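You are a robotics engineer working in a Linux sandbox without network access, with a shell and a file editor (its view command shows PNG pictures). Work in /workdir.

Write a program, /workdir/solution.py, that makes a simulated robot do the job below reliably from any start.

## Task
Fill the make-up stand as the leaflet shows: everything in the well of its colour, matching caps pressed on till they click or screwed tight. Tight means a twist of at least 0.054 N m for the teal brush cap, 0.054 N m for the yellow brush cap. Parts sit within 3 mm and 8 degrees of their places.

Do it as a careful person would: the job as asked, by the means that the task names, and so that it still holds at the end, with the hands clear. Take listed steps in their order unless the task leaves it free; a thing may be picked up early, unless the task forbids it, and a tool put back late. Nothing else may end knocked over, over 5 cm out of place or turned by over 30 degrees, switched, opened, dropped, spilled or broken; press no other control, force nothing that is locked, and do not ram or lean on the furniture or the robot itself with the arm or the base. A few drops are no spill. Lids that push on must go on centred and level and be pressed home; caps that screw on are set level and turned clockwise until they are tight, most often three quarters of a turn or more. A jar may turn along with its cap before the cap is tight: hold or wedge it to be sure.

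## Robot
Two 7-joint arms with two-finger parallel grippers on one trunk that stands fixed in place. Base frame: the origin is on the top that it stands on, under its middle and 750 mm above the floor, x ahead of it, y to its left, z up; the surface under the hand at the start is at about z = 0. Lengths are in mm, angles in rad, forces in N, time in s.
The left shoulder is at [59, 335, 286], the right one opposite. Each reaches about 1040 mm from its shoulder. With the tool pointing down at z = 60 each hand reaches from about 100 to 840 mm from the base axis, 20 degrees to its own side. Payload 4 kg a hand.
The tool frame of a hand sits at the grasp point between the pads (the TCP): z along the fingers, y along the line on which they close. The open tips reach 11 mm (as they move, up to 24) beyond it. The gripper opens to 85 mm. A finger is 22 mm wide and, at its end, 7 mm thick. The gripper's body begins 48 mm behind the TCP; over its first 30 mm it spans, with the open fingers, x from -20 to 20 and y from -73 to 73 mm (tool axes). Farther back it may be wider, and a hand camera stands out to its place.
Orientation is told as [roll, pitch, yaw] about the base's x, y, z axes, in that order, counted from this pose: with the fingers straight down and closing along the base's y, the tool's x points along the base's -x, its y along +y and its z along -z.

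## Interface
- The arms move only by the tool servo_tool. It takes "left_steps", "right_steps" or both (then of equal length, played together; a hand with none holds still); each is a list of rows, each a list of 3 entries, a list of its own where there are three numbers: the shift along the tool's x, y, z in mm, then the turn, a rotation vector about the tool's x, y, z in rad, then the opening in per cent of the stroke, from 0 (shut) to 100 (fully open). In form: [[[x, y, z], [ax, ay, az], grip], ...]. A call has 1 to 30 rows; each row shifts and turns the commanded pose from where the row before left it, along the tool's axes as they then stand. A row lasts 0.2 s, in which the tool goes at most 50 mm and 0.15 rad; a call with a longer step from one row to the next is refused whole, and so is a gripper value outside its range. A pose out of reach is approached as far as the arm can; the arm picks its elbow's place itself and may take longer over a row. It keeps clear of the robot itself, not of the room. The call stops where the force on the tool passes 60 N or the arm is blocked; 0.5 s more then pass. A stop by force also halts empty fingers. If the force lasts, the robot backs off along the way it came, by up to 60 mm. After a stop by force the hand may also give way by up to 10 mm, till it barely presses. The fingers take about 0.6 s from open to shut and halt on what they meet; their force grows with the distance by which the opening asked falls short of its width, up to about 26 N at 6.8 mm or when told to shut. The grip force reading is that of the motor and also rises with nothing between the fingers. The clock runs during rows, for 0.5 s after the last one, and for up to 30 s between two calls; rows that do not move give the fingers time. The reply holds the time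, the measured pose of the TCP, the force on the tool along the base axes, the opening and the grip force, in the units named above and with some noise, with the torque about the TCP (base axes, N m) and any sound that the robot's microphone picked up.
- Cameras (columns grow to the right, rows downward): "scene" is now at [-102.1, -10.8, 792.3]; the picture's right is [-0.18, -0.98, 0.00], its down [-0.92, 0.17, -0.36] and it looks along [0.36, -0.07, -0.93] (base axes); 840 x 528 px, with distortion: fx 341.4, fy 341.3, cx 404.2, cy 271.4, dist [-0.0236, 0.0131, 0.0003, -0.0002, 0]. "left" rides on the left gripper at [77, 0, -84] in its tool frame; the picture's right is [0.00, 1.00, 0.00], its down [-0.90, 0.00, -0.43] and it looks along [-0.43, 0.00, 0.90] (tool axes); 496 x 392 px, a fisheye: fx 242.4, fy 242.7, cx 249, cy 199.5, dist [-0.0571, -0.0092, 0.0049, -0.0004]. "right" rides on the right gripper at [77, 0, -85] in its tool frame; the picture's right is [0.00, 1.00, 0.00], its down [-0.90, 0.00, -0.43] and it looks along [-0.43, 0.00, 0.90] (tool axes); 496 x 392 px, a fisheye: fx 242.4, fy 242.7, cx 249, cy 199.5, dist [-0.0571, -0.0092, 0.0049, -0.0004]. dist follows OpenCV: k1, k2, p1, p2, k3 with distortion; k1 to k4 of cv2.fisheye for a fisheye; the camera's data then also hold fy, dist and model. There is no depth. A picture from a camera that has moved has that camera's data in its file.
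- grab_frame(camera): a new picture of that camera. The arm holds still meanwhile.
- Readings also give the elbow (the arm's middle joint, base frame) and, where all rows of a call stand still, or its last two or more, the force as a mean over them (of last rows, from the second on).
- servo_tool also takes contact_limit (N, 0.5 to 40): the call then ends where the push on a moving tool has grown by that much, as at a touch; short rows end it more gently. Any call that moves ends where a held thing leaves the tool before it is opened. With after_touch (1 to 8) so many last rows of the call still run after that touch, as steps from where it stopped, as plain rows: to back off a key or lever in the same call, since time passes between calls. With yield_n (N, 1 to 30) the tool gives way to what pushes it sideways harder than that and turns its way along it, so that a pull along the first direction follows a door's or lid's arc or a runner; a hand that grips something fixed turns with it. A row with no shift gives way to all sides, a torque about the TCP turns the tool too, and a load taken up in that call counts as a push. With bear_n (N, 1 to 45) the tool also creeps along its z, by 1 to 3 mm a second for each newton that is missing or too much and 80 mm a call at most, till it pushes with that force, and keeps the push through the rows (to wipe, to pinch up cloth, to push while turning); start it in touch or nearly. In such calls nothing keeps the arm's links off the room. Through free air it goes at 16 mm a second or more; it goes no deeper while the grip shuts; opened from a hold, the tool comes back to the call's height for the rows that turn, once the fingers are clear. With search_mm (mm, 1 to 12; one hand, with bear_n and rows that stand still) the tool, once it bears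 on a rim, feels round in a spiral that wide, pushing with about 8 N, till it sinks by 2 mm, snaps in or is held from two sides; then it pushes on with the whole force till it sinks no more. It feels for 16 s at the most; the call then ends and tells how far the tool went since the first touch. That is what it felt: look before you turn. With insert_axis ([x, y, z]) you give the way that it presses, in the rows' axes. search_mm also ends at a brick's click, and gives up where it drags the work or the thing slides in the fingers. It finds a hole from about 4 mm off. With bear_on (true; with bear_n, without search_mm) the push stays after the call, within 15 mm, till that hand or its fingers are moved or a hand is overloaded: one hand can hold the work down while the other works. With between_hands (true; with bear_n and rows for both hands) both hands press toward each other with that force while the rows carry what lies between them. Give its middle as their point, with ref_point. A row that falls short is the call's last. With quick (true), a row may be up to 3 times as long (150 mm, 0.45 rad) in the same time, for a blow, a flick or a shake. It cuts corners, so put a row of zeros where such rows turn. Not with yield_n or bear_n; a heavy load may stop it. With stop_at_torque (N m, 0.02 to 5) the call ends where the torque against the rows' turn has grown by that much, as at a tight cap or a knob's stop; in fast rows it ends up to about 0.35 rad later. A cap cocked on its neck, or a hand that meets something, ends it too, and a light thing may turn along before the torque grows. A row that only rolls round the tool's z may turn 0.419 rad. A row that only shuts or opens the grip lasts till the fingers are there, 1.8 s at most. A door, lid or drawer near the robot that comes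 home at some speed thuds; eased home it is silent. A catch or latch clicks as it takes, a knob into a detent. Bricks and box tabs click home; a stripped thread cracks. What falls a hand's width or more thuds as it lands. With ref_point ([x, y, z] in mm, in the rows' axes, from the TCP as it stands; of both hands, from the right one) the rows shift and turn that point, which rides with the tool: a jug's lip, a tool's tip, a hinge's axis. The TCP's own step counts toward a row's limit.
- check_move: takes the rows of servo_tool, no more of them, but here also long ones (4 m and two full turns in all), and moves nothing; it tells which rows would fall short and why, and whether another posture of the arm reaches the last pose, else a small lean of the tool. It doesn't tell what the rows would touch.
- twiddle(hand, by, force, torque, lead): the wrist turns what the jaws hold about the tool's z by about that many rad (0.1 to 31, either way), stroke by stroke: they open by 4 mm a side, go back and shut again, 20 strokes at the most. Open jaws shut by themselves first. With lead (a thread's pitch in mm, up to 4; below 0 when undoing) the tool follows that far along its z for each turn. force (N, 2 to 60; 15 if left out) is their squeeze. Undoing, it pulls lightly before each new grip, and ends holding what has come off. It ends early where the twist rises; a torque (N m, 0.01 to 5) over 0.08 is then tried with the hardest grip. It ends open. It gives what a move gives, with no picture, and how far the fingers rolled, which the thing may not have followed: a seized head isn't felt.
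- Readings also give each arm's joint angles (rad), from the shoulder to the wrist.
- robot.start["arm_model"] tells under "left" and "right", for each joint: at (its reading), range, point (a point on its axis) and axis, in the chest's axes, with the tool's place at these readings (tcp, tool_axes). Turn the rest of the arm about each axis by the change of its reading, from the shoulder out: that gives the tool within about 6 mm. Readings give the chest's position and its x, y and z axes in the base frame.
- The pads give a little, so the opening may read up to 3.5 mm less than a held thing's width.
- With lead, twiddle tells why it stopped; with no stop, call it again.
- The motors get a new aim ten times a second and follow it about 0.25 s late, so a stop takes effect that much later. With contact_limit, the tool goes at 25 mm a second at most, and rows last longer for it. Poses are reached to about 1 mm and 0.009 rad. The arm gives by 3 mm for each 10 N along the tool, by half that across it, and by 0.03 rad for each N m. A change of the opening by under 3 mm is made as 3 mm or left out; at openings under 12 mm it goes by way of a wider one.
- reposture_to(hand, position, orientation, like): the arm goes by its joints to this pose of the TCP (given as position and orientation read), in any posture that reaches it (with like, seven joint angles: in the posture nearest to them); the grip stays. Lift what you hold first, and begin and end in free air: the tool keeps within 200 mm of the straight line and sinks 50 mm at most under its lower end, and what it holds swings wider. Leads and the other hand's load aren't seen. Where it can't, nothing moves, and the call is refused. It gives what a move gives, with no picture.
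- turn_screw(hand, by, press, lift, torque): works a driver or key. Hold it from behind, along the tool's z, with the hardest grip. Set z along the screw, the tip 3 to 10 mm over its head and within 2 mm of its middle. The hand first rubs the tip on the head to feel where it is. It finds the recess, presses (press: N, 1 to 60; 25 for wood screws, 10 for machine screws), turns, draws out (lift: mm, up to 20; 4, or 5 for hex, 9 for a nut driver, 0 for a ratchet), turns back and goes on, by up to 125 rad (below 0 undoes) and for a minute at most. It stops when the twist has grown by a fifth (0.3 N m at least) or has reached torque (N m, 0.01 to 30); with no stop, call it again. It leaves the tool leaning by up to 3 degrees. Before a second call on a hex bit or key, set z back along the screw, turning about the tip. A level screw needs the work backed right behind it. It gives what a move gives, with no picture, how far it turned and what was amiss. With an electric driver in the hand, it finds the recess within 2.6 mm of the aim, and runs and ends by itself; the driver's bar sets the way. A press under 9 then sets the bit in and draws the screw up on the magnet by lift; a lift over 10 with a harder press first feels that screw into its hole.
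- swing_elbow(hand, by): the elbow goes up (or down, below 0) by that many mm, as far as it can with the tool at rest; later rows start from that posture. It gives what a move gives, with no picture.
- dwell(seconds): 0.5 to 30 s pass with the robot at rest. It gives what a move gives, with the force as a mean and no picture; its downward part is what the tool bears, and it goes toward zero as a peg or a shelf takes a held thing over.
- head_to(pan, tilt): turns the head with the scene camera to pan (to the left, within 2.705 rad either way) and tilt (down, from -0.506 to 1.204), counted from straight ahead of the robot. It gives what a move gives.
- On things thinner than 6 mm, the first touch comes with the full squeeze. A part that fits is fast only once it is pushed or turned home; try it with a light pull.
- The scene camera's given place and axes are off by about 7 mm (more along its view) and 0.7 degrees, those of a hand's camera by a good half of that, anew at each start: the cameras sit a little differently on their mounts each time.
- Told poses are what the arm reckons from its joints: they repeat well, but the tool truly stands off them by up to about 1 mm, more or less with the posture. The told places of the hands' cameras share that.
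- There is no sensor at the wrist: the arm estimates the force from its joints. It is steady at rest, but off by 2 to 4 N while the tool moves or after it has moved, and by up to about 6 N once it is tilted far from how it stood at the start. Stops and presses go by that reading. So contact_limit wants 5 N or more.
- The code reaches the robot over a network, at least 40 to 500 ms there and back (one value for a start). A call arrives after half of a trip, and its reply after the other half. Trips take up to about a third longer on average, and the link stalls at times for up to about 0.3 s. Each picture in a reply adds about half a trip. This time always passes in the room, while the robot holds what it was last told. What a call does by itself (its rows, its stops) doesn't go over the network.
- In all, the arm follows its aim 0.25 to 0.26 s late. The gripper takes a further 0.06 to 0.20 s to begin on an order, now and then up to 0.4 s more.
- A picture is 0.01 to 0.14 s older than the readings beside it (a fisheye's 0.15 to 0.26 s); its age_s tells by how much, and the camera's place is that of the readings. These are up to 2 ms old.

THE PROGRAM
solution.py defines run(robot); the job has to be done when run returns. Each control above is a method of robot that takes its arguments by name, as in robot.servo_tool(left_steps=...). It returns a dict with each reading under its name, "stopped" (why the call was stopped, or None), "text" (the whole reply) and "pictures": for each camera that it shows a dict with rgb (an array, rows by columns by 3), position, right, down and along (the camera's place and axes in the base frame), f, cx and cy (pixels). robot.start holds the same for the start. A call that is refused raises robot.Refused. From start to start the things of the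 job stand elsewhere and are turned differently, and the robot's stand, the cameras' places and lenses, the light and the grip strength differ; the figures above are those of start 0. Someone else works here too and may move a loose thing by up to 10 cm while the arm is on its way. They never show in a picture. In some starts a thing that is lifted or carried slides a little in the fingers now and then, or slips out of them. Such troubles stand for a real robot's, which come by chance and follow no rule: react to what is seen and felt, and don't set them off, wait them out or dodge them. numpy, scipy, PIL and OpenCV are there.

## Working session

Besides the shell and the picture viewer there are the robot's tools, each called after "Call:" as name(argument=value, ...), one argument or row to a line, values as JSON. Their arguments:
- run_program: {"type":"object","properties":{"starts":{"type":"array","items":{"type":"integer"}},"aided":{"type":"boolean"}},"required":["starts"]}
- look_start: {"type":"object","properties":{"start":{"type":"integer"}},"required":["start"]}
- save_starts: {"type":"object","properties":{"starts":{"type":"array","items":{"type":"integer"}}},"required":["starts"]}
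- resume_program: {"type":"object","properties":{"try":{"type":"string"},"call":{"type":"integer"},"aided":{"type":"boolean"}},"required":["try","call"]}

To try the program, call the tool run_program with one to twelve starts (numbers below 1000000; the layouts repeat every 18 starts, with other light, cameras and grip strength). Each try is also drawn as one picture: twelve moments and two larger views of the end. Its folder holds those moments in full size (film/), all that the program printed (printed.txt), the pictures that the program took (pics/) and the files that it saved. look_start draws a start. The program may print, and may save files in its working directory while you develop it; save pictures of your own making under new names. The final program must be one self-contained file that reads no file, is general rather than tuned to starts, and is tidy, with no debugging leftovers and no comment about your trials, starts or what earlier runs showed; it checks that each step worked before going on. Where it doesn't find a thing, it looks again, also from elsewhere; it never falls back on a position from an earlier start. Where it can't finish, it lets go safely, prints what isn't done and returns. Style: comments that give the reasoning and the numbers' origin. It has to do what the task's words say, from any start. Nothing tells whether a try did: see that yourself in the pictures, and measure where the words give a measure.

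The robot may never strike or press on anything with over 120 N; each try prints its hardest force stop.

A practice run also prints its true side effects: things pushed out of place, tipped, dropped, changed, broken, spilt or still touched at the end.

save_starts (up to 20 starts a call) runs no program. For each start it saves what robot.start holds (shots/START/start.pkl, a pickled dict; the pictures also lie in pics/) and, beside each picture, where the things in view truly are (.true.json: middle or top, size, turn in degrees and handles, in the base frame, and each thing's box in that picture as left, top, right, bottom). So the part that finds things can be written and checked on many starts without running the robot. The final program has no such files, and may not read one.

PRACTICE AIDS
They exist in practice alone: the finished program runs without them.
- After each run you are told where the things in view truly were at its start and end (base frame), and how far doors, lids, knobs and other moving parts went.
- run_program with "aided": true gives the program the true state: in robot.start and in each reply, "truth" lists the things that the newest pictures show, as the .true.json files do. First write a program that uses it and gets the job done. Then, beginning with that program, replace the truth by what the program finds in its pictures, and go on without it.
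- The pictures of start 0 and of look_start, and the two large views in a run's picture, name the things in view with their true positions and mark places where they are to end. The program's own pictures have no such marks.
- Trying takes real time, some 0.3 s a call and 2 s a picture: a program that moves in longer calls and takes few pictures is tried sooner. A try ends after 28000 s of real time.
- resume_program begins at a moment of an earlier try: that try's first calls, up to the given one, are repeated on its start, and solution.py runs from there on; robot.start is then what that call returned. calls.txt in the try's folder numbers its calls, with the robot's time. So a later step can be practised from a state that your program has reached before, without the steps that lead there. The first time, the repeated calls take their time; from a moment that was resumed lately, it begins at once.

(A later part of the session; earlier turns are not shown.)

```bash
cd /workdir; cat build.sh; wc -l src/*; cat src/a_kin.py src/b_things.py
```

```text
#!/bin/bash
# build.sh [dev [extra files]]
cd /workdir
{ cat src/a_kin.py; for f in src/[b-z]_*.py; do echo; echo; tail -n +2 $f; done; } > tmp/built.py
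if [ "$1" = dev ]; then shift; cat tmp/built.py tmp/devwrap.py "$@" > solution.py; else cp tmp/built.py solution.py; fi
python3 -m py_compile solution.py && wc -l solution.py
   194 src/a_kin.py
   131 src/b_things.py
   287 src/c_view.py
   204 src/d_find.py
   140 src/e_scene.py
   287 src/f_arm.py
   287 src/g_plan.py
   218 src/h_look.py
   308 src/i_job.py
  2056 total
import re
from collections import Counter, namedtuple
from dataclasses import dataclass
from functools import lru_cache
from heapq import heapify, heappop, heappush
from itertools import combinations, product

import cv2
import numpy as np
from scipy.optimize import least_squares
from scipy.spatial.distance import cdist
from scipy.spatial.transform import Rotation

HANDS = ("left", "right")
EX, EY, EZ = np.eye(3)
TOOL_DOWN = np.diag([-1.0, 1.0, -1.0])      # the tool's axes at roll = pitch = yaw = 0


class Hitch(Exception):
    """A step did not go as planned. The hands go clear, and the step is tried again after a new look."""


class Moved(Hitch):
    """Something isn't where it was thought to be."""


class Dropped(Hitch):
    """The held part has left the fingers."""


class NoWay(Hitch):
    """An arm can't get somewhere, and hasn't set out."""


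# ---------------------------------------------------------------------------------------------
# Geometry. A pose is a 4 x 4 matrix, in mm.
# ---------------------------------------------------------------------------------------------

def norm(v):
    return np.linalg.norm(v, axis=-1)


def unit(v):
    v = np.asarray(v, float)
    return v / np.maximum(norm(v), 1e-9)[..., None]


def turn(vector):
    return Rotation.from_rotvec(vector).as_matrix()


def turn_of(matrix):
    return Rotation.from_matrix(matrix).as_rotvec()


def pose(axes=np.eye(3), at=(0, 0, 0)):
    result = np.eye(4)
    result[:3, :3], result[:3, 3] = axes, at
    return result


def inverse(frame):
    return pose(frame[:3, :3].T, -frame[:3, :3].T @ frame[:3, 3])


def apply(frame, points):
    """Points moved by a pose, or by each of a stack of poses."""
    place = frame[:, None, :3, 3] if frame.ndim == 3 else frame[:3, 3]
    return np.asarray(points, float) @ np.swapaxes(frame[..., :3, :3], -1, -2) + place


def shifted(frame, by):
    return pose(frame[:3, :3], frame[:3, 3] + by)


def flat_pose(x, y, z, yaw):
    return pose(turn(yaw * EZ), (x, y, z))


def yaw_of(frame):
    return np.arctan2(frame[1, 0], frame[0, 0])


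def heading(angle):
    return np.array([np.cos(angle), np.sin(angle), 0.0])


def axes_from(z, y):
    """Right-handed axes with this z and, as nearly as may be, this y."""
    z = unit(z)
    x = unit(np.cross(y, z))
    return np.column_stack([x, np.cross(z, x), z])


def angle_between(a, b):
    return np.arccos(np.clip(unit(a) @ unit(b), -1, 1))


def between(a, b, share):
    """The pose that lies this share of the way from a to b."""
    twist = turn_of(a[:3, :3].T @ b[:3, :3])
    return pose(a[:3, :3] @ turn(share * twist), a[:3, 3] + share * (b[:3, 3] - a[:3, 3]))


def apart(a, b):
    """Distance (mm) and angle (rad) between two poses."""
    return norm(a[:3, 3] - b[:3, 3]), norm(turn_of(a[:3, :3].T @ b[:3, :3]))


# ---------------------------------------------------------------------------------------------
# The arms' kinematics, from robot.start["arm_model"]
# ---------------------------------------------------------------------------------------------

class Chain:
    def __init__(self, model, chest):
        self.at = np.array(model["at"])
        self.low, self.high = np.array(model["range"]).T
        self.points = apply(chest, model["point"])
        self.axes = unit(np.array(model["axis"]) @ chest[:3, :3].T)
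        self.tool = chest @ pose(np.array(model["tool_axes"]).T, model["tcp"])
        self.twists = np.zeros((7, 4, 4))
        self.twists[:, :3, :3] = np.cross(np.eye(3), self.axes[:, None])
        self.twists[:, :3, 3] = np.cross(self.points, self.axes)
        # With all joints at zero the arm stands straight up and its axes are z, y, z, y, z, y, z:
        # a ball joint, a hinge and a ball joint, which can be solved in closed form.
        tool, points, axes = (v[0] for v in self.forward(np.zeros(7)))
        self.signs = np.sign([axes[i, 1 if i % 2 else 2] for i in range(7)])
        self.shoulder = np.array([*points[0, :2], points[1, 2]])
        self.upper, self.fore, self.hand = np.diff([*points[1::2, 2], tool[2, 3]])
        self.tool_at_zero = tool[:3, :3]

    def forward(self, joints):
        """Tool poses, and points on and directions of all axes, for a batch of postures."""
        frame, points, axes = np.eye(4), [], []
        for angle, twist, point, axis in zip((np.atleast_2d(joints) - self.at).T[..., None, None],
                                             self.twists, self.points, self.axes):
            frame = frame @ (np.eye(4) + np.sin(angle) * twist + (1 - np.cos(angle)) * (twist @ twist))
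            points.append(frame[:, :3, :3] @ point + frame[:, :3, 3])
            axes.append(frame[:, :3, :3] @ axis)
        return frame @ self.tool, np.stack(points, 1), np.stack(axes, 1)

    def jacobian(self, joints):
        """Tool poses and their derivatives by the joints (m and rad)."""
        tool, points, axes = self.forward(joints)
        linear = np.cross(axes, tool[:, None, :3, 3] - points) / 1000
        return tool, np.concatenate([linear, axes], 2).transpose(0, 2, 1)

    def follow(self, joints, goal, rounds=3):
        """The postures that reach near goals with the least turning, as the servo picks them."""
        joints = np.atleast_2d(joints).astype(float)
        for _ in range(rounds):
            tool, jac = self.jacobian(joints)
            error = np.hstack([(goal[..., :3, 3] - tool[:, :3, 3]) / 1000,
                               turn_of(goal[..., :3, :3] @ tool[:, :3, :3].transpose(0, 2, 1))])
            back = jac.transpose(0, 2, 1)
            joints += (back @ np.linalg.solve(jac @ back + 1e-5 * np.eye(6), error[..., None]))[..., 0]
        return joints

    def agility(self, joints):
        """The least tool motion (m or rad) that one rad of joint motion can give: 0 where the arm locks."""
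        jac = self.jacobian(joints)[1]
        return np.sqrt(abs(np.linalg.eigvalsh(jac @ jac.transpose(0, 2, 1))[:, 0]))

    def slack(self, joints):
        """How far (rad) the nearest joint is from its stop."""
        return np.minimum(joints - self.low, self.high - joints).min(-1)

    def postures(self, goal):
        """Postures for a tool pose, with the elbow up to 75 degrees to either side of straight up."""
        reach = goal[:3, 3] - self.hand * goal[:3, 2] - self.shoulder
        span = norm(reach)
        bend = (span ** 2 - self.upper ** 2 - self.fore ** 2) / (2 * self.upper * self.fore)
        if not np.cos(self.high[3]) < bend < 0.95:
            return np.zeros((0, 7))
        ahead = reach / span
        side = unit(np.cross(EZ, ahead))
        swing = np.radians(np.arange(-75, 76, 15))[:, None]
        out = np.cos(swing) * np.cross(ahead, side) + np.sin(swing) * side
        along = (span ** 2 + self.upper ** 2 - self.fore ** 2) / (2 * span * self.upper)
        upper, hinge = along * ahead + np.sqrt(1 - along ** 2) * out, np.cross(out, ahead)
        shoulder = np.stack([np.cross(hinge, upper), hinge, upper], 2)
        elbow = np.arccos(bend)
        wrist = (shoulder @ turn(elbow * EY)).transpose(0, 2, 1) @ goal[:3, :3] @ self.tool_at_zero.T

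        def ball(m):
            angles = np.column_stack([np.arctan2(m[:, 1, 2], m[:, 0, 2]),
                                      np.arccos(np.clip(m[:, 2, 2], -1, 1)),
                                      np.arctan2(m[:, 2, 1], -m[:, 2, 0])])
            return angles, angles * (1, -1, 1) + (np.pi, 0, np.pi)

        joints = np.vstack([np.column_stack([a, np.full(len(a), elbow), b])
                            for a in ball(shoulder) for b in ball(wrist)])
        joints = (joints * self.signs + np.pi) % (2 * np.pi) - np.pi
        return joints[self.slack(joints) > 0]
from a_kin import *
# ---------------------------------------------------------------------------------------------
# The things. Their sizes are measured in calibrated close-ups. A part's frame has its origin in
# the middle of its foot (of a cap: of its mouth) and z toward the end that is up in the stand.
# ---------------------------------------------------------------------------------------------

def round_piece(paint, *rings, at=(0, 0)):
    """A convex piece through rings of (height, radius), as (paint, corner points)."""
    angles = np.arange(24) * np.pi / 12
    return paint, np.array([(at[0] + r * np.cos(a), at[1] + r * np.sin(a), z)
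                            for z, r in rings for a in angles])


def box_piece(paint, half, height, rounding=0.0):
    """A box on the plane z = 0, with rounded edges if asked."""
    size = np.array([*half, height / 2])
    steps = np.array(list(np.ndindex(2, 2, 2)))
    corner = size - rounding + rounding * unit(steps[1:] if rounding else steps[:1])
    return paint, ((2 * steps - 1)[:, None] * corner).reshape(-1, 3) + size * EZ


# "own" stands for the part's colour.
SHAPES = {
    "nail polish": [box_piece("own", (14, 14), 38, 2.5), round_piece("white", (38, 6), (50, 6)),
                    round_piece("hole", (50.01, 4))],
    "brush cap": [round_piece("own", (0, 10), (36, 9)), round_piece("hole", (-0.01, 6.5)),
                  round_piece("white", (-13, 1.5), (-0.02, 1.5)),
                  round_piece("own", (-22, 1), (-17, 2), (-13, 1.7))],
    "lipstick": [round_piece("black", (0, 8), (2, 9), (22, 9)), round_piece("own metal", (22, 9.5), (36, 9.5)),
                 round_piece("gold", (36, 7.5), (54, 7.5)),
                 round_piece("own", (54, 6), (63, 6), (69, 4.5), (72, 2))],
    "lipstick cap": [round_piece("own", (0, 10), (44, 10)), round_piece("hole", (-0.01, 8))],
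    "blusher brush": [round_piece("own", (0, 7), (64, 7)), round_piece("gold", (64, 7), (80, 7)),
                      round_piece("hair", (80, 7), (100, 12), (108, 10), (114, 3))],
}
LYING_SLOPE = {"brush cap": 0.03, "blusher brush": -0.05}        # rad by which a lying part's top end dips
STAND_TOP, STAND_HALF = 30.0, (105, 60)
# For each colour: what goes into its well, the well's middle and the middle of the dot beside it.
WELLS = {
    "teal": ("nail polish", (-56, 34), (-85, 34)),
    "yellow": ("nail polish", (56, 34), (85, 34)),
    "pink": ("lipstick", (-75, -22.4), (-75, -45.25)),
    "red": ("lipstick", (-25, -22.4), (-25, -45.25)),
    "purple": ("lipstick", (25, -22.4), (25, -45.25)),
    "orange": ("lipstick", (75, -22.4), (75, -45.25)),
    "blue": ("blusher brush", (0, 41.2), (0, 21)),
}
DOT_RADIUS = 8.25
STEPS = ("nail polish", "brush cap", "lipstick", "lipstick cap", "blusher brush")       # the leaflet's order
HOSTS = {"brush cap": "nail polish", "lipstick cap": "lipstick"}
# The height of a part's frame in the stand, found by touch. A brush cap's is before it is screwed down.
SEATS = {"nail polish": 14.0, "brush cap": 58.0, "lipstick": 14.0, "lipstick cap": 50.0, "blusher brush": 6.0}
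# From where to where the pads may press: on the thick, firm pieces, never on the stick or the hair.
GRIP_ZONES = {"nail polish": (2, 36), "brush cap": (0, 36), "lipstick": (2, 36), "lipstick cap": (0, 44),
              "blusher brush": (0, 80)}
BOARD_TOP, BOARD_HALF = 8.0, (110, 100)
# The sockets and pegs on each hand's board: x, y, radius, top.
FITTINGS = {
    "left": [(0, 62, 15, 18), (0, 0, 15, 18), (-75, 62, 15, 18), (-75, -62, 15, 18), (75, -30, 14, 32)],
    "right": [(34.5, 62, 13, 34), (-55.5, 0, 13, 34), (34.5, 0, 6.5, 16), (34.5, -62, 6.5, 16),
              (-55.5, 62, 6.5, 16), (-55.5, -62, 6.5, 16)],
}
LEAFLET_HALF, LEAFLET_HEIGHT, LEAFLET_SLOPE = 210, 302, np.radians(62)      # an A3 card that leans back


class Thing:
    """Something made of convex pieces, with a pose. The lowest `sunk` mm of it are out of sight."""

    def __init__(self, name, pieces, frame=None, colour=None):
        self.name, self.pieces, self.frame, self.colour, self.sunk = name, pieces, frame, colour, None
        corners = np.vstack([points for _, points in pieces])
        self.low, self.high = corners.min(0), corners.max(0)

    def middle(self, frame=None):
        return apply(self.frame if frame is None else frame, (self.low + self.high) / 2)


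class Part(Thing):
    def __init__(self, colour, kind):
        super().__init__(f"{colour} {kind}",
                         [(paint.replace("own", colour), points) for paint, points in SHAPES[kind]])
        self.colour, self.kind = colour, kind
        self.square = kind == "nail polish"
        self.last_seen, self.ends_known, self.turned = None, False, 0.0
        body = next(points for paint, points in self.pieces if colour in paint)
        self.core, self.radius = body.mean(0), body[:, 0].max()     # of its thick, coloured piece

    def standing(self, x, y, floor, yaw=0.0):
        """Its pose on end. A brush cap can only stand on its top."""
        if self.kind == "brush cap":
            return pose(turn(np.pi * EY), (x, y, floor + self.high[2]))
        return flat_pose(x, y, floor, yaw)

    def reversed(self, frame):
        """The pose with the core in the same place and the ends swapped."""
        return frame @ pose(turn(np.pi * EX), 2 * self.core)

    def lying(self, x, y, floor, yaw):
        """Its pose on its side, with the core over (x, y) and the top toward yaw."""
        axes = turn(yaw * EZ) @ turn((np.pi / 2 + LYING_SLOPE.get(self.kind, 0)) * EY)
        return pose(axes, (x, y, floor + self.radius) - axes @ self.core)


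def make_stand():
    pieces = [box_piece("plain", STAND_HALF, STAND_TOP)]
    for colour, (_, _, dot) in WELLS.items():
        pieces.append(round_piece(colour, (STAND_TOP + 0.2, DOT_RADIUS), at=dot))
    return Thing("stand", pieces)


def finger_tip(width):
    """How far the tips reach beyond the TCP: the fingers swing on links of 57.5 mm."""
    return np.sqrt(57.5 ** 2 - (width / 2 - 5.7) ** 2) - 33


def hand_blocks(width):
    """The gripper as tapered blocks in the tool frame: (spacing of test points, 2 x 2 x 2 corners)."""
    def block(spacing, *ends):      # an end is (half width in x, y from, y to, z)
        return spacing, np.array([[[(x, y, z) for x in (-half, half)] for y in (a, b)] for half, a, b, z in ends])

    pad, tip = width / 2, finger_tip(width)
    finger = [block(6, (11, pad, pad + 7.5, tip), (11, pad, pad + 7.5, tip - 37.5)),
              block(10, (7, pad + 7, pad + 13, tip - 6), (13.5, pad + 2, pad + 31, tip - 50)),
              block(14, (19.5, pad + 2, pad + 13, tip - 40), (19.5, 7, 21, -77)),
              block(14, (11, pad + 19, pad + 31, tip - 48), (11, 52, 66, -62 - 0.3 * width))]
    palm = block(14, (16, -22, 22, -48), (20, -50, 50, -95))
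    return finger + [(spacing, corners * (1, -1, 1)) for spacing, corners in finger] + [palm]


def make_hand(frame, width):
    return Thing("hand", [("plain", corners.reshape(8, 3)) for _, corners in hand_blocks(width)], frame)
```

```bash
cd /workdir; cat src/c_view.py src/d_find.py
```

```text
from b_things import *
# ---------------------------------------------------------------------------------------------
# Pictures
# ---------------------------------------------------------------------------------------------

# Hue (degrees) and saturation, each with its spread, as measured in white-balanced pictures.
PAINTS = {
    "teal": (176, 18, 0.58, 0.17), "blue": (222, 5, 0.77, 0.12), "purple": (278, 12, 0.62, 0.13),
    "pink": (339, 7, 0.46, 0.10), "red": (1, 4.5, 0.78, 0.17), "orange": (23, 3, 0.88, 0.11),
    "yellow": (47.5, 3, 0.81, 0.13), "gold": (35, 3.5, 0.82, 0.09), "hair": (20, 3, 0.40, 0.09),
    "wood": (34, 3, 0.43, 0.11), "grey": (0, 1e4, 0.0, 0.10),
}


def ramp(value, low, high):
    return np.clip((value - low) / (high - low), 0, 1)


def sample(image, pixels, outside=0.0):
    """Bilinear look-up at pixels of any shape."""
    flat = np.asarray(pixels, np.float32).reshape(-1, 2)
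    rows = np.resize(flat, (len(flat) // 1024 + 1, 1024, 2))
    found = cv2.remap(image, rows, None, cv2.INTER_LINEAR, borderValue=outside)
    return found.reshape((-1,) + image.shape[2:])[:len(flat)].reshape(np.shape(pixels)[:-1] + image.shape[2:])


class View:
    """A picture with its camera. `doubt` is how far (mm) things may be from where it shows them."""

    def __init__(self, picture, mount, doubt):
        self.lens, self.doubt = picture, doubt
        self.told = pose(axes_from(picture["along"], picture["down"]), picture["position"])
        self.frame = self.told @ mount
        rgb = picture["rgb"].astype(np.float32)
        smooth = cv2.GaussianBlur(rgb, (0, 0), 0.8)
        # The table, the stand and the wall are grey or white and fill most of any picture.
        bright = smooth.max(2)
        white = np.median(smooth[(smooth.min(2) >= 0.7 * bright) & (bright >= np.median(bright))], 0)
        self.rgb = rgb / white
        self.hsv = cv2.cvtColor(smooth / white, cv2.COLOR_RGB2HSV)
        self.usable = np.ones(bright.shape, np.uint8)
        if picture["model"] == "fisheye":       # black outside a circle as wide as the picture
            rows, columns = np.indices(bright.shape)
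            self.usable[np.hypot(columns - picture["cx"], rows - picture["cy"]) > 0.485 * bright.shape[1]] = 0
        self.paints = self.classify()

    def classify(self):
        """For each paint, how likely each pixel shows it. Dark pixels tell little, being noisy."""
        hue, saturation, value = cv2.split(self.hsv)
        chroma, noise = value * saturation, 0.02
        logs = []
        for mean_hue, hue_spread, mean_saturation, saturation_spread in PAINTS.values():
            off = np.radians((hue - mean_hue + 180) % 360 - 180)
            logs.append(-0.5 * ((chroma * off) ** 2 / (noise ** 2 + (chroma * (hue_spread / 57.3)) ** 2)
                                + (chroma - value * mean_saturation) ** 2
                                / (noise ** 2 + (value * saturation_spread) ** 2)))
        odds = np.exp(logs - np.max(logs, 0))
        odds[-2:] *= 2                          # most of a picture is board or table
        odds[:-2] *= ramp(chroma, 0.04, 0.09)
        paints = dict(zip(PAINTS, odds / (odds.sum(0) + 1e-3)))
        paints["gold"] = paints["gold"] + paints["yellow"]      # its highlights
        paints["orange"] = paints["orange"] + paints["hair"] * ramp(saturation, 0.44, 0.54)     # paled by glare
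        for colour, mirroring_wood in (("purple", "pink"), ("pink", "red"), ("red", "red"), ("orange", "red")):
            paints[colour + " metal"] = np.minimum(paints[colour] + paints[mirroring_wood], 1)
        paints["black"] = ramp(-value, -0.42, -0.25) * ramp(-chroma, -0.22, -0.14)
        paints["white"] = paints["grey"] * ramp(value, 0.3, 0.5)
        closed = cv2.morphologyEx(value, cv2.MORPH_CLOSE, np.ones((21, 21), np.uint8))
        paints["hole"] = ramp(1 - value / (closed + 0.02), 0.2, 0.5)
        darkest = value * (1 - saturation)
        paints["ink"] = ramp(1 - darkest / (cv2.dilate(darkest, np.ones((15, 15), np.uint8)) + 0.05), 0.1, 0.6)
        paints["dark"] = ramp(-value, -0.6, -0.4) * ramp(-chroma, -0.16, -0.1)
        return paints

    def project(self, points):
        x, y, z = np.moveaxis((np.asarray(points, float) - self.frame[:3, 3]) @ self.frame[:3, :3], -1, 0)
        k = self.lens["dist"]
        if self.lens["model"] == "fisheye":
            radius = np.hypot(x, y) + 1e-9
            angle = np.minimum(np.arctan2(radius, z), 1.6)
            square = angle ** 2
            scale = angle * (1 + square * (k[0] + square * (k[1] + square * (k[2] + square * k[3])))) / radius
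            x, y = x * scale, y * scale
        else:
            x, y = x / np.maximum(z, 1), y / np.maximum(z, 1)
            square = x * x + y * y
            scale = 1 + square * (k[0] + square * (k[1] + square * k[4])) + 2 * (k[2] * y + k[3] * x)
            x, y = x * scale + k[3] * square, y * scale + k[2] * square
        return np.stack([self.lens["f"] * x + self.lens["cx"], self.lens["fy"] * y + self.lens["cy"]], -1)

    def scale(self, point):
        """Pixels to the mm at this point."""
        return self.lens["f"] / norm(point - self.frame[:3, 3])

    def shows(self, points):
        return sample(self.usable, self.project(points)) > 0

    def rim(self, points):
        """Points about 2 px apart round the outline of a convex piece, and its direction there."""
        rays = points - self.frame[:3, 3]
        local = rays @ axes_from(unit(rays).mean(0), self.frame[:3, 1])
        plane = self.lens["f"] * local[:, :2] / np.maximum(local[:, 2:], 1)
        hull = cv2.convexHull(plane.astype(np.float32), returnPoints=False)[:, 0]
        hull = np.append(hull, hull[0])
        way = np.append(0, np.cumsum(norm(np.diff(plane[hull], axis=0)) + 1e-9))
        count = int(np.clip(way[-1] / 2, 12, 160))
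        side, share = np.divmod(np.interp((np.arange(count) + 0.5) * way[-1] / count, way, np.arange(len(way))), 1)
        start, end = points[hull[side.astype(int)]], points[hull[side.astype(int) + 1]]
        return start + share[:, None] * (end - start), unit(end - start)

    def fill(self, image, rim, value):
        cv2.fillPoly(image, [np.rint(self.project(rim) * 16).astype(np.int32)], value, shift=4)

    def rims(self, thing, frame):
        """(paint, outline, direction) of a thing's pieces, the farthest first. They are stacked along z."""
        eye = apply(inverse(frame), self.frame[:3, 3])[2]
        result = []
        for paint, points in sorted(thing.pieces, key=lambda piece: min(eye - piece[1][:, 2].min(),
                                                                        piece[1][:, 2].max() - eye)):
            if thing.sunk is not None:
                if points[:, 2].max() <= thing.sunk:
                    continue
                points = np.maximum(points, (-np.inf, -np.inf, thing.sunk))
            result.append((paint, *self.rim(apply(frame, points))))
        return result

    def open_to(self, point, others):
        """The usable pixels, less those of the others that are nearer than this point."""
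        hidden = np.zeros_like(self.usable)
        for other in others:
            if point is None or self.scale(other.middle()) > self.scale(point):
                for _, rim, _ in self.rims(other, other.frame):
                    self.fill(hidden, rim, 1)
        return self.usable & (1 - cv2.dilate(hidden, np.ones((3, 3), np.uint8)))

    def match(self, thing, frame, mask):
        """Areas (mm2) of a thing at this pose: of its own colour, of its other paints and of a strip round it.

        Each is given twice: what has that paint in the picture (the strip: the own colour), and all that is in sight.
        """
        rims = self.rims(thing, frame)
        labels = np.zeros_like(mask)
        for number, (_, rim, _) in enumerate(rims, 1):
            self.fill(labels, rim, number)
        x, y, w, h = cv2.boundingRect(labels)
        box = np.s_[max(y - 4, 0):y + h + 4, max(x - 4, 0):x + w + 4]
        inner, outer = (cv2.dilate(labels[box], np.ones((n, n), np.uint8)) > 0 for n in (3, 9))
        areas = np.zeros((3, 2))
        strip = self.paints[thing.colour][box][outer & ~inner & (mask[box] > 0)]
        areas[2] = strip.sum(), strip.size
        labels = labels[box] * mask[box]
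        for number, (paint, _, _) in enumerate(rims, 1):
            seen = self.paints[paint][box][labels == number]
            right = seen.sum() * (0.3 if paint == "white" else 1)       # the table is white too
            areas[int(paint != thing.colour)] += right, seen.size
        return areas / self.scale(thing.middle(frame)) ** 2

    def edges(self, thing, frame, mask, reach):
        """Outline points (in the thing's frame), the edges found within `reach` px of them, and normals."""
        covered = 1 - mask
        steps = np.arange(-reach - 2, reach + 2.1, 0.5)
        found = [(np.zeros((0, 3)), np.zeros((0, 2)), np.zeros((0, 2)))]
        for paint, rim, direction in reversed(self.rims(thing, frame)):
            pixels = self.project(rim)
            along = unit(self.project(rim + 0.1 * direction) - pixels)
            normal = along[:, ::-1] * (1, -1)
            free = sample(covered, pixels[:, None] + normal[:, None] * [[-2], [0], [1]], 1).max(1) == 0
            self.fill(covered, rim, 1)
            if paint not in self.paints or paint == "hole" or not free.any():
                continue
            rim, pixels, along, normal = rim[free], pixels[free], along[free], normal[free]
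            lines = pixels[:, None] + normal[:, None] * steps[:, None]
            rgb = np.mean([sample(self.rgb, lines + s * along[:, None]) for s in (-1, 0, 1)], 0)
            if paint not in ("black", "white"):         # shadows change the brightness, so go by the colour
                rgb -= 0.75 * rgb.mean(2, keepdims=True)
            inside = sample(self.paints[paint], lines)
            change = norm(rgb[:, 2:] - rgb[:, :-2])
            worth = change[:, 3:-3] * np.maximum(inside[:, :-8] - inside[:, 8:], 0)
            best = np.argmax(worth * np.exp(-0.5 * (steps[4:-4] / reach) ** 2), 1)
            rows, near = np.arange(len(best))[:, None], best[:, None] + np.arange(7)
            weight = np.maximum(change[rows, near] - 0.5 * change[rows, near].max(1, keepdims=True), 1e-9)
            offset = (weight * steps[near + 1]).sum(1) / weight.sum(1)
            good = worth[rows[:, 0], best] > 0.02
            found.append((apply(inverse(frame), rim[good]), (pixels + normal * offset[:, None])[good], normal[good]))
        return [np.vstack(column) for column in zip(*found)]


def nudged(frame, step, about):
    """The pose shifted by step[:3] and turned by step[3:] about a point."""
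    spin = turn(step[3:6])
    return pose(spin @ frame[:3, :3], about + step[:3] + spin @ (frame[:3, 3] - about))


def fit(thing, frame, views, masks, prior, reaches=(6, 4, 2.5, 2)):
    """Move a thing until its outlines lie on the edges in the views.

    prior(frame) tells how far a pose is from what else is known, in standard deviations. Each view
    may be shifted by its doubt, and blur may swell its outlines by a fraction of a pixel.
    """
    probes = np.diag([0.01] * 3 + [1e-4] * 3)
    for reach in reaches:
        matches = [(view, *view.edges(thing, frame, mask, reach)) for view, mask in zip(views, masks)]
        matches = [m for m in matches if len(m[1]) >= 8]
        if not matches:
            break
        about = thing.middle(frame)

        def misfit(trial):
            return np.concatenate([((view.project(apply(trial, points)) - edge) * normal).sum(1)
                                   for view, points, edge, normal in matches] + [prior(trial)])

        error = misfit(frame)
        slopes = np.zeros((len(error), 6 + 3 * len(matches)))
        for i, probe in enumerate(probes):
            slopes[:, i] = (misfit(nudged(frame, probe, about)) - error) / probe[i]
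        count, leeway = 0, [10.0] * 3 + [0.3] * 3
        for i, (view, _, _, normal) in enumerate(matches):
            slopes[count:count + len(normal), 6 + 3 * i:9 + 3 * i] = np.column_stack([normal, np.ones(len(normal))])
            leeway += [view.doubt * view.scale(about)] * 2 + [0.15]
            count += len(normal)
        step, weight = np.zeros(len(leeway)), np.ones(len(error))
        for tolerance in (reach, reach / 2, reach / 4, reach / 4):      # stray edges lose their say
            weight[:count] = 2.0 / (1 + ((error + slopes @ step)[:count] / tolerance) ** 2)
            weighted = slopes.T * weight
            step = -np.linalg.solve(weighted @ slopes + np.diag(np.power(leeway, -2.0)), weighted @ error)
        frame = nudged(frame, step, about)
    return frame


def no_prior(_):
    return np.zeros(0)


def find_stand(view):
    """The stand's rough pose from its coloured dots, or None. Parts in it may hide some of them."""
    cell = 2.0
    grid = np.stack(np.meshgrid(np.arange(-40, 640, cell), np.arange(-440, 440, cell), STAND_TOP, indexing="ij"), -1)
    pixels = view.project(grid[:, :, 0])
    spread = np.hypot(*np.mgrid[-7:8, -7:8]) * cell
    disc, ring = (k / k.sum() for k in (spread < DOT_RADIUS - 1, abs(spread - DOT_RADIUS - 4) < 1.5))
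    around = cv2.filter2D(sample(view.paints["white"], pixels), -1, ring)
    dots = {colour: cv2.dilate(cv2.filter2D(sample(view.paints[colour], pixels), -1, disc) * around, np.ones((3, 3)))
            for colour in WELLS}
    edge = int(100 / cell)
    rows, columns = np.array(around.shape) - 2 * edge
    best, frame = 1.8, None                     # better than two whole dots could be by chance
    for yaw in np.radians(np.arange(0, 360, 2)):
        total = 0
        for colour, (_, _, dot) in WELLS.items():
            i, j = np.rint(turn(yaw * EZ)[:2, :2] @ dot / cell).astype(int) + edge
            total = total + dots[colour][i:i + rows, j:j + columns]
        _, score, _, (j, i) = cv2.minMaxLoc(cv2.blur(total, (3, 3)))
        if score > best:
            best, frame = score, flat_pose(*grid[i + edge, j + edge, 0, :2], 0, yaw)
    return frame


def solve_mount(views, stand):
    """How a hand camera sits off its told place, from views of the stand; and the worst misfit (mm).

    Turning the hand moves the stand's seeming place round a circle as wide as the camera's error.
    The arm's own error, which differs a little from view to view, is solved along with it.
    """
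    edges = []
    for view in views:
        view.frame = view.told
        frame = find_stand(view)
        if frame is None:
            return np.eye(4), np.inf
        frame = fit(stand, frame, [view], [view.usable], no_prior)
        edges.append(view.edges(stand, frame, view.usable, 2))

    def misfit(x):
        mount, place = pose(turn(x[3:6] / 1000), x[:3]), flat_pose(x[6], x[7], 0, x[8])
        errors = [x[:3] / 4, x[3:6] / 5]        # the mount is within some mm and mrad of the told one
        for view, (points, edge, normal), slip in zip(views, edges, x[9:].reshape(-1, 6)):
            view.frame = view.told @ mount @ pose(turn(slip[3:] * 0.001), slip[:3] * 0.25)
            error = ((view.project(apply(place, points)) - edge) * normal).sum(1)
            errors += [(error - error.mean()) / 0.4, slip]
        return np.concatenate(errors)

    start = np.zeros(9 + 6 * len(views))
    start[6:9] = *frame[:2, 3], yaw_of(frame)
    x = least_squares(misfit, start).x
    mount = pose(turn(x[3:6] / 1000), x[:3])
    for view in views:
        view.frame = view.told @ mount
    return mount, 0.25 * abs(x[9:]).max()
from c_view import *
# ---------------------------------------------------------------------------------------------
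# Finding things
# ---------------------------------------------------------------------------------------------

# gain: the area (mm2 a view) that speaks for a pose. Of the coloured area in sight, `own` is the share that has
# the colour, and `share` the same less what spills over the outline.
Match = namedtuple("Match", "gain share own area frame")
LEAST_SHARE = {"nail polish": 0.45, "brush cap": 0.4, "lipstick": 0.25, "lipstick cap": 0.4, "blusher brush": 0.3}
CELL = 3.0
TABLE = np.stack(np.meshgrid(np.arange(0, 760, CELL), np.arange(-720, 800, CELL), 0.0, indexing="ij"), -1)[:, :, 0]


def likeness(views, masks, paint, points):
    """How much these points look like this paint, on average in the views that show them."""
    total = count = 0
    for view, mask in zip(views, masks):
        pixels = view.project(points)
        shown = sample(mask, pixels)
        total, count = total + shown * sample(view.paints[paint], pixels), count + shown
    return total / np.maximum(count, 1)


def on_map(image, points):
    """Look points up in a map of the table."""
    cells = (np.asarray(points)[..., :2] - TABLE[0, 0, :2]) / CELL
    return sample(image, np.clip(cells, 0, np.array(image.shape) - 1)[..., ::-1])


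def locate(views, marks, yaws, where=True):
    """The flat pose at which marks of (paint, point, weight) fit the views best, and how well (up to 1)."""
    maps = {}
    for paint, point, _ in marks:
        if (paint, point[2]) not in maps:
            seen = likeness(views, [view.usable for view in views], paint, TABLE + point[2] * EZ)
            maps[paint, point[2]] = cv2.blur(seen.astype(np.float32), (3, 3))
    best, frame = -np.inf, None
    for yaw in yaws:
        total = 0
        for paint, point, weight in marks:
            cells = np.rint(turn(yaw * EZ) @ point / CELL).astype(int)
            total = total + weight * np.roll(maps[paint, point[2]], -cells[:2], (0, 1))
        _, score, _, (j, i) = cv2.minMaxLoc(np.where(where, total, -99))
        if score > best:
            best, frame = score, flat_pose(*TABLE[i, j], yaw)
    return frame, best / sum(max(weight, 0) for _, _, weight in marks)


def find_board(views, hand):
    """The wooden board on this hand's side, or None."""
    edge = [(i * BOARD_HALF[0], j * BOARD_HALF[1]) for i in (-1, -0.5, 0, 0.5, 1) for j in (-1, -0.5, 0, 0.5, 1)
            if max(abs(i), abs(j)) == 1]
    marks = [("wood", (x * size, y * size, BOARD_TOP), weight)
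             for x, y in edge for size, weight in ((0.5, 0.5), (0.95, 1), (1.05, -1))]
    side = TABLE[..., 1] > 0 if hand == "left" else TABLE[..., 1] < 0
    frame, score = locate(views, marks, np.radians(np.arange(-30, 31, 3)), side)
    if score < 0.35:
        return None
    board = Thing(hand + " board", [box_piece("wood", BOARD_HALF, BOARD_TOP)])
    board.frame = level(fit(board, frame, views, [view.usable for view in views], level_prior(0)))
    return board


def find_leaflet(views):
    """The pose of the middle of the leaflet's foot (x away from the robot), by its print; or None."""
    printed = [(193, 128), (92, 128), (-120, 134), (-180, 134), (179, 82), (163, 82), (148, 70), (132, 70),
               (42, 92), (42, 70), (-22, 82), (-39, 82), (-59, 92), (-57, 70), (-72, 70), (-20, 60), (-45, 50),
               (-80, 55), (-125, 82), (-151, 82), (-175, 82), (-118, 55), (-141, 55), (-162, 55), (-184, 55)]
    blank = [(u, 15) for u in (185, 90, -10, -60, -110, -150, -190)] + \
            [(u, 110) for u in (160, 120, 65, 10, -20, -85, -120, -150, -185)] + \
            [(u, 92) for u in (110, 80, 15, -92)] + [(-30, 128), (-70, 128), (-15, 35), (-95, 35)]
    cos, sin = np.cos(LEAFLET_SLOPE), np.sin(LEAFLET_SLOPE)
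    marks = [("ink", (up * cos, left, up * sin + 2), weight)
             for points, weight in ((printed, 1), (blank, -1)) for left, up in points]
    frame, score = locate(views, marks, np.radians(np.arange(-30, 31, 1.5)))
    return frame if score > 0.3 else None


def find_trolley(views, board):
    """The pose of the trolley's castor nearest to the robot's middle, or None. It stands beyond the left board."""
    marks = [("hole", (0, 0, 14), 1), ("black", (0, 0, 14), 1), ("black", (0, 186, 14), 1)]
    for angle in np.arange(6) * np.pi / 3:
        marks += [("black", (*8 * heading(angle)[:2], 14), 0.5), ("black", (*36 * heading(angle)[:2], 14), -1)]
    ahead, left, _ = np.moveaxis(TABLE - board.frame[:3, 3], -1, 0)
    frame, score = locate(views, marks, [0.0], (abs(ahead) < 150) & (left > 120) & (left < 330))
    return frame if score > 0.25 else None


def find_cloth(views, board):
    """A map of the distance (mm, below 0 inside) to the dark heap of washing beyond the right board."""
    light = np.zeros(TABLE.shape[:2], bool)
    for view in views:
        pixels = view.project(TABLE + 5 * EZ)
        light |= (sample(view.usable, pixels) > 0) & (sample(view.paints["dark"], pixels) < 0.5)
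    ahead, left, _ = np.moveaxis(TABLE - board.frame[:3, 3], -1, 0)
    dark = (~light & (left < -BOARD_HALF[1]) & (ahead > -BOARD_HALF[0])).astype(np.uint8)
    dark = cv2.morphologyEx(dark, cv2.MORPH_CLOSE, np.ones((3, 3), np.uint8))
    dark = cv2.morphologyEx(dark, cv2.MORPH_OPEN, cv2.getStructuringElement(cv2.MORPH_ELLIPSE, (15, 15)))
    dark = cv2.morphologyEx(dark, cv2.MORPH_CLOSE, np.ones((15, 15), np.uint8))
    return CELL * (cv2.distanceTransform(1 - dark, cv2.DIST_L2, 5) - cv2.distanceTransform(dark, cv2.DIST_L2, 5))


def level(frame):
    return flat_pose(*frame[:3, 3], yaw_of(frame))


def level_prior(floor):
    return lambda frame: np.array([(frame[2, 3] - floor) / 0.5, frame[0, 2] / 0.002, frame[1, 2] / 0.002])


def resting_prior(part, frame):
    """Holds a part at the height and slope that it has in this pose."""
    height = apply(frame, part.core)[2]

    def prior(trial):
        slope = (trial[2, :3] - frame[2, :3]) / 0.004
        return np.append(slope, (apply(trial, part.core)[2] - height) / 0.5)
    return prior


def match(part, frame, views, masks):
    """How well a pose fits. Wrong paint inside the outline counts little, as the glossy parts mirror the room."""
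    (own, own_area), (rest, rest_area), (beyond, _) = np.mean(
        [view.match(part, frame, mask) for view, mask in zip(views, masks)], 0)
    share = (own - beyond) / max(own_area, 50)
    gain = own + np.clip(2 * share, 0, 1) * rest - 0.4 * (own_area - own + rest_area - rest) - beyond
    return Match(gain, share, own / max(own_area, 1), own_area, frame)


def end_evidence(part, frame, views, masks):
    """Above 0 where the views show that a cap points as in this pose, below 0 where it points the other way."""
    def brush(trial):
        tips = apply(trial, [(x, y, -17) for x in (-6, -3, 0, 3, 6) for y in (-6, -3, 0, 3, 6)])
        return likeness(views, masks, part.colour, tips).max()

    if part.kind == "brush cap":
        return brush(frame) - brush(part.reversed(frame))
    return 0.0


def search_part(part, views, others, floor_at, where):
    """The best Match of a part in a region of the table, or None."""
    twins = [other for other in others if other.colour == part.colour]
    clear = [view.open_to(None, twins) for view in views]
    seeds = np.zeros(TABLE.shape[:2], np.uint8)
    floor = TABLE[where] + floor_at(TABLE[where])[:, None] * EZ
    for height in (part.radius, part.core[2], 0.55 * part.high[2]):
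        seeds[where] |= likeness(views, clear, part.colour, floor + height * EZ) > 0.33
    count, labels = cv2.connectedComponents(seeds)

    # Points just inside the part's thick pieces must show their paints from every side.
    probes = [(paint, points.mean(0) + 0.8 * (points[::7] - points.mean(0)))
              for paint, points in part.pieces if paint not in ("white", "hole") and points[:, 0].max() > 5]
    lying = [part.lying(0, 0, 0, yaw) for yaw in np.radians(np.arange(0, 360, 15))]
    standing = [part.standing(0, 0, 0, yaw) for yaw in np.radians(np.arange(0, 90 if part.square else 1, 15))]
    guesses = []
    for label in range(1, count):
        places = floor[labels[where] == label]
        if len(places) < 6:
            continue
        scores = np.array([np.mean(np.hstack([likeness(views, clear, paint, places[:, None] + apply(base, points))
                                              for paint, points in probes]), 1) for base in lying + standing])
        best = scores.max(1)
        first = np.argmax(best[:24])
        for group in [(first + k + np.arange(-2, 3)) % 24 for k in (0, 6, 12, 18)] + [np.arange(24, len(best))]:
            k = group[np.argmax(best[group])]
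            guesses.append((best[k], shifted((lying + standing)[k], np.median(places[scores[k] > best[k] - 0.01], 0))))
    guesses.sort(key=lambda guess: -guess[0])

    found = []
    for score, frame in guesses[:10]:
        if score > max(0.25, guesses[0][0] - 0.4):
            masks = [mask & view.open_to(part.middle(frame), others) for view, mask in zip(views, clear)]
            found.append((settle_fit(part, frame, views, masks, floor_at), masks))
    if not found:
        return None
    best, masks = max(found, key=lambda item: item[0].gain)
    if end_evidence(part, best.frame, views, masks) < -0.1:
        best = settle_fit(part, part.reversed(best.frame), views, masks, floor_at)
    return best if best.share > LEAST_SHARE[part.kind] else None


def seen_apart(part, a, b, views):
    """By how many pixels at most the ends of a part's thick pieces differ between two poses."""
    ends = [(0, 0, 0), (0, 0, part.high[2])]
    return max(norm(view.project(apply(a, ends)) - view.project(apply(b, ends))).max() * view.shows(part.middle(a))
               for view in views)


def settle_fit(part, frame, views, masks, floor_at):
    """Fit a part as resting flat; as leaning on something only where the views clearly say so."""
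    free = fit(part, frame, views, masks, resting_prior(part, frame), (6, 4))
    free = fit(part, free, views, masks, no_prior, (4, 3, 2))
    core = apply(free, part.core)
    floor = floor_at(core + [5 * heading(angle) for angle in range(6)]).max()
    if abs(free[2, 2]) > 0.7:
        flat = part.standing(*core[:2], floor, yaw_of(free))
    else:
        flat = part.lying(*core[:2], floor, np.arctan2(free[1, 2], free[0, 2]))
    flat = fit(part, flat, views, masks, resting_prior(part, flat), (3, 2))
    as_flat, as_free = match(part, flat, views, masks), match(part, free, views, masks)
    leaning = (as_free.gain > as_flat.gain and seen_apart(part, flat, free, views) > 1.5
               and abs(free[2, 2]) < np.cos(np.radians(10)))
    return as_free if leaning else as_flat
```

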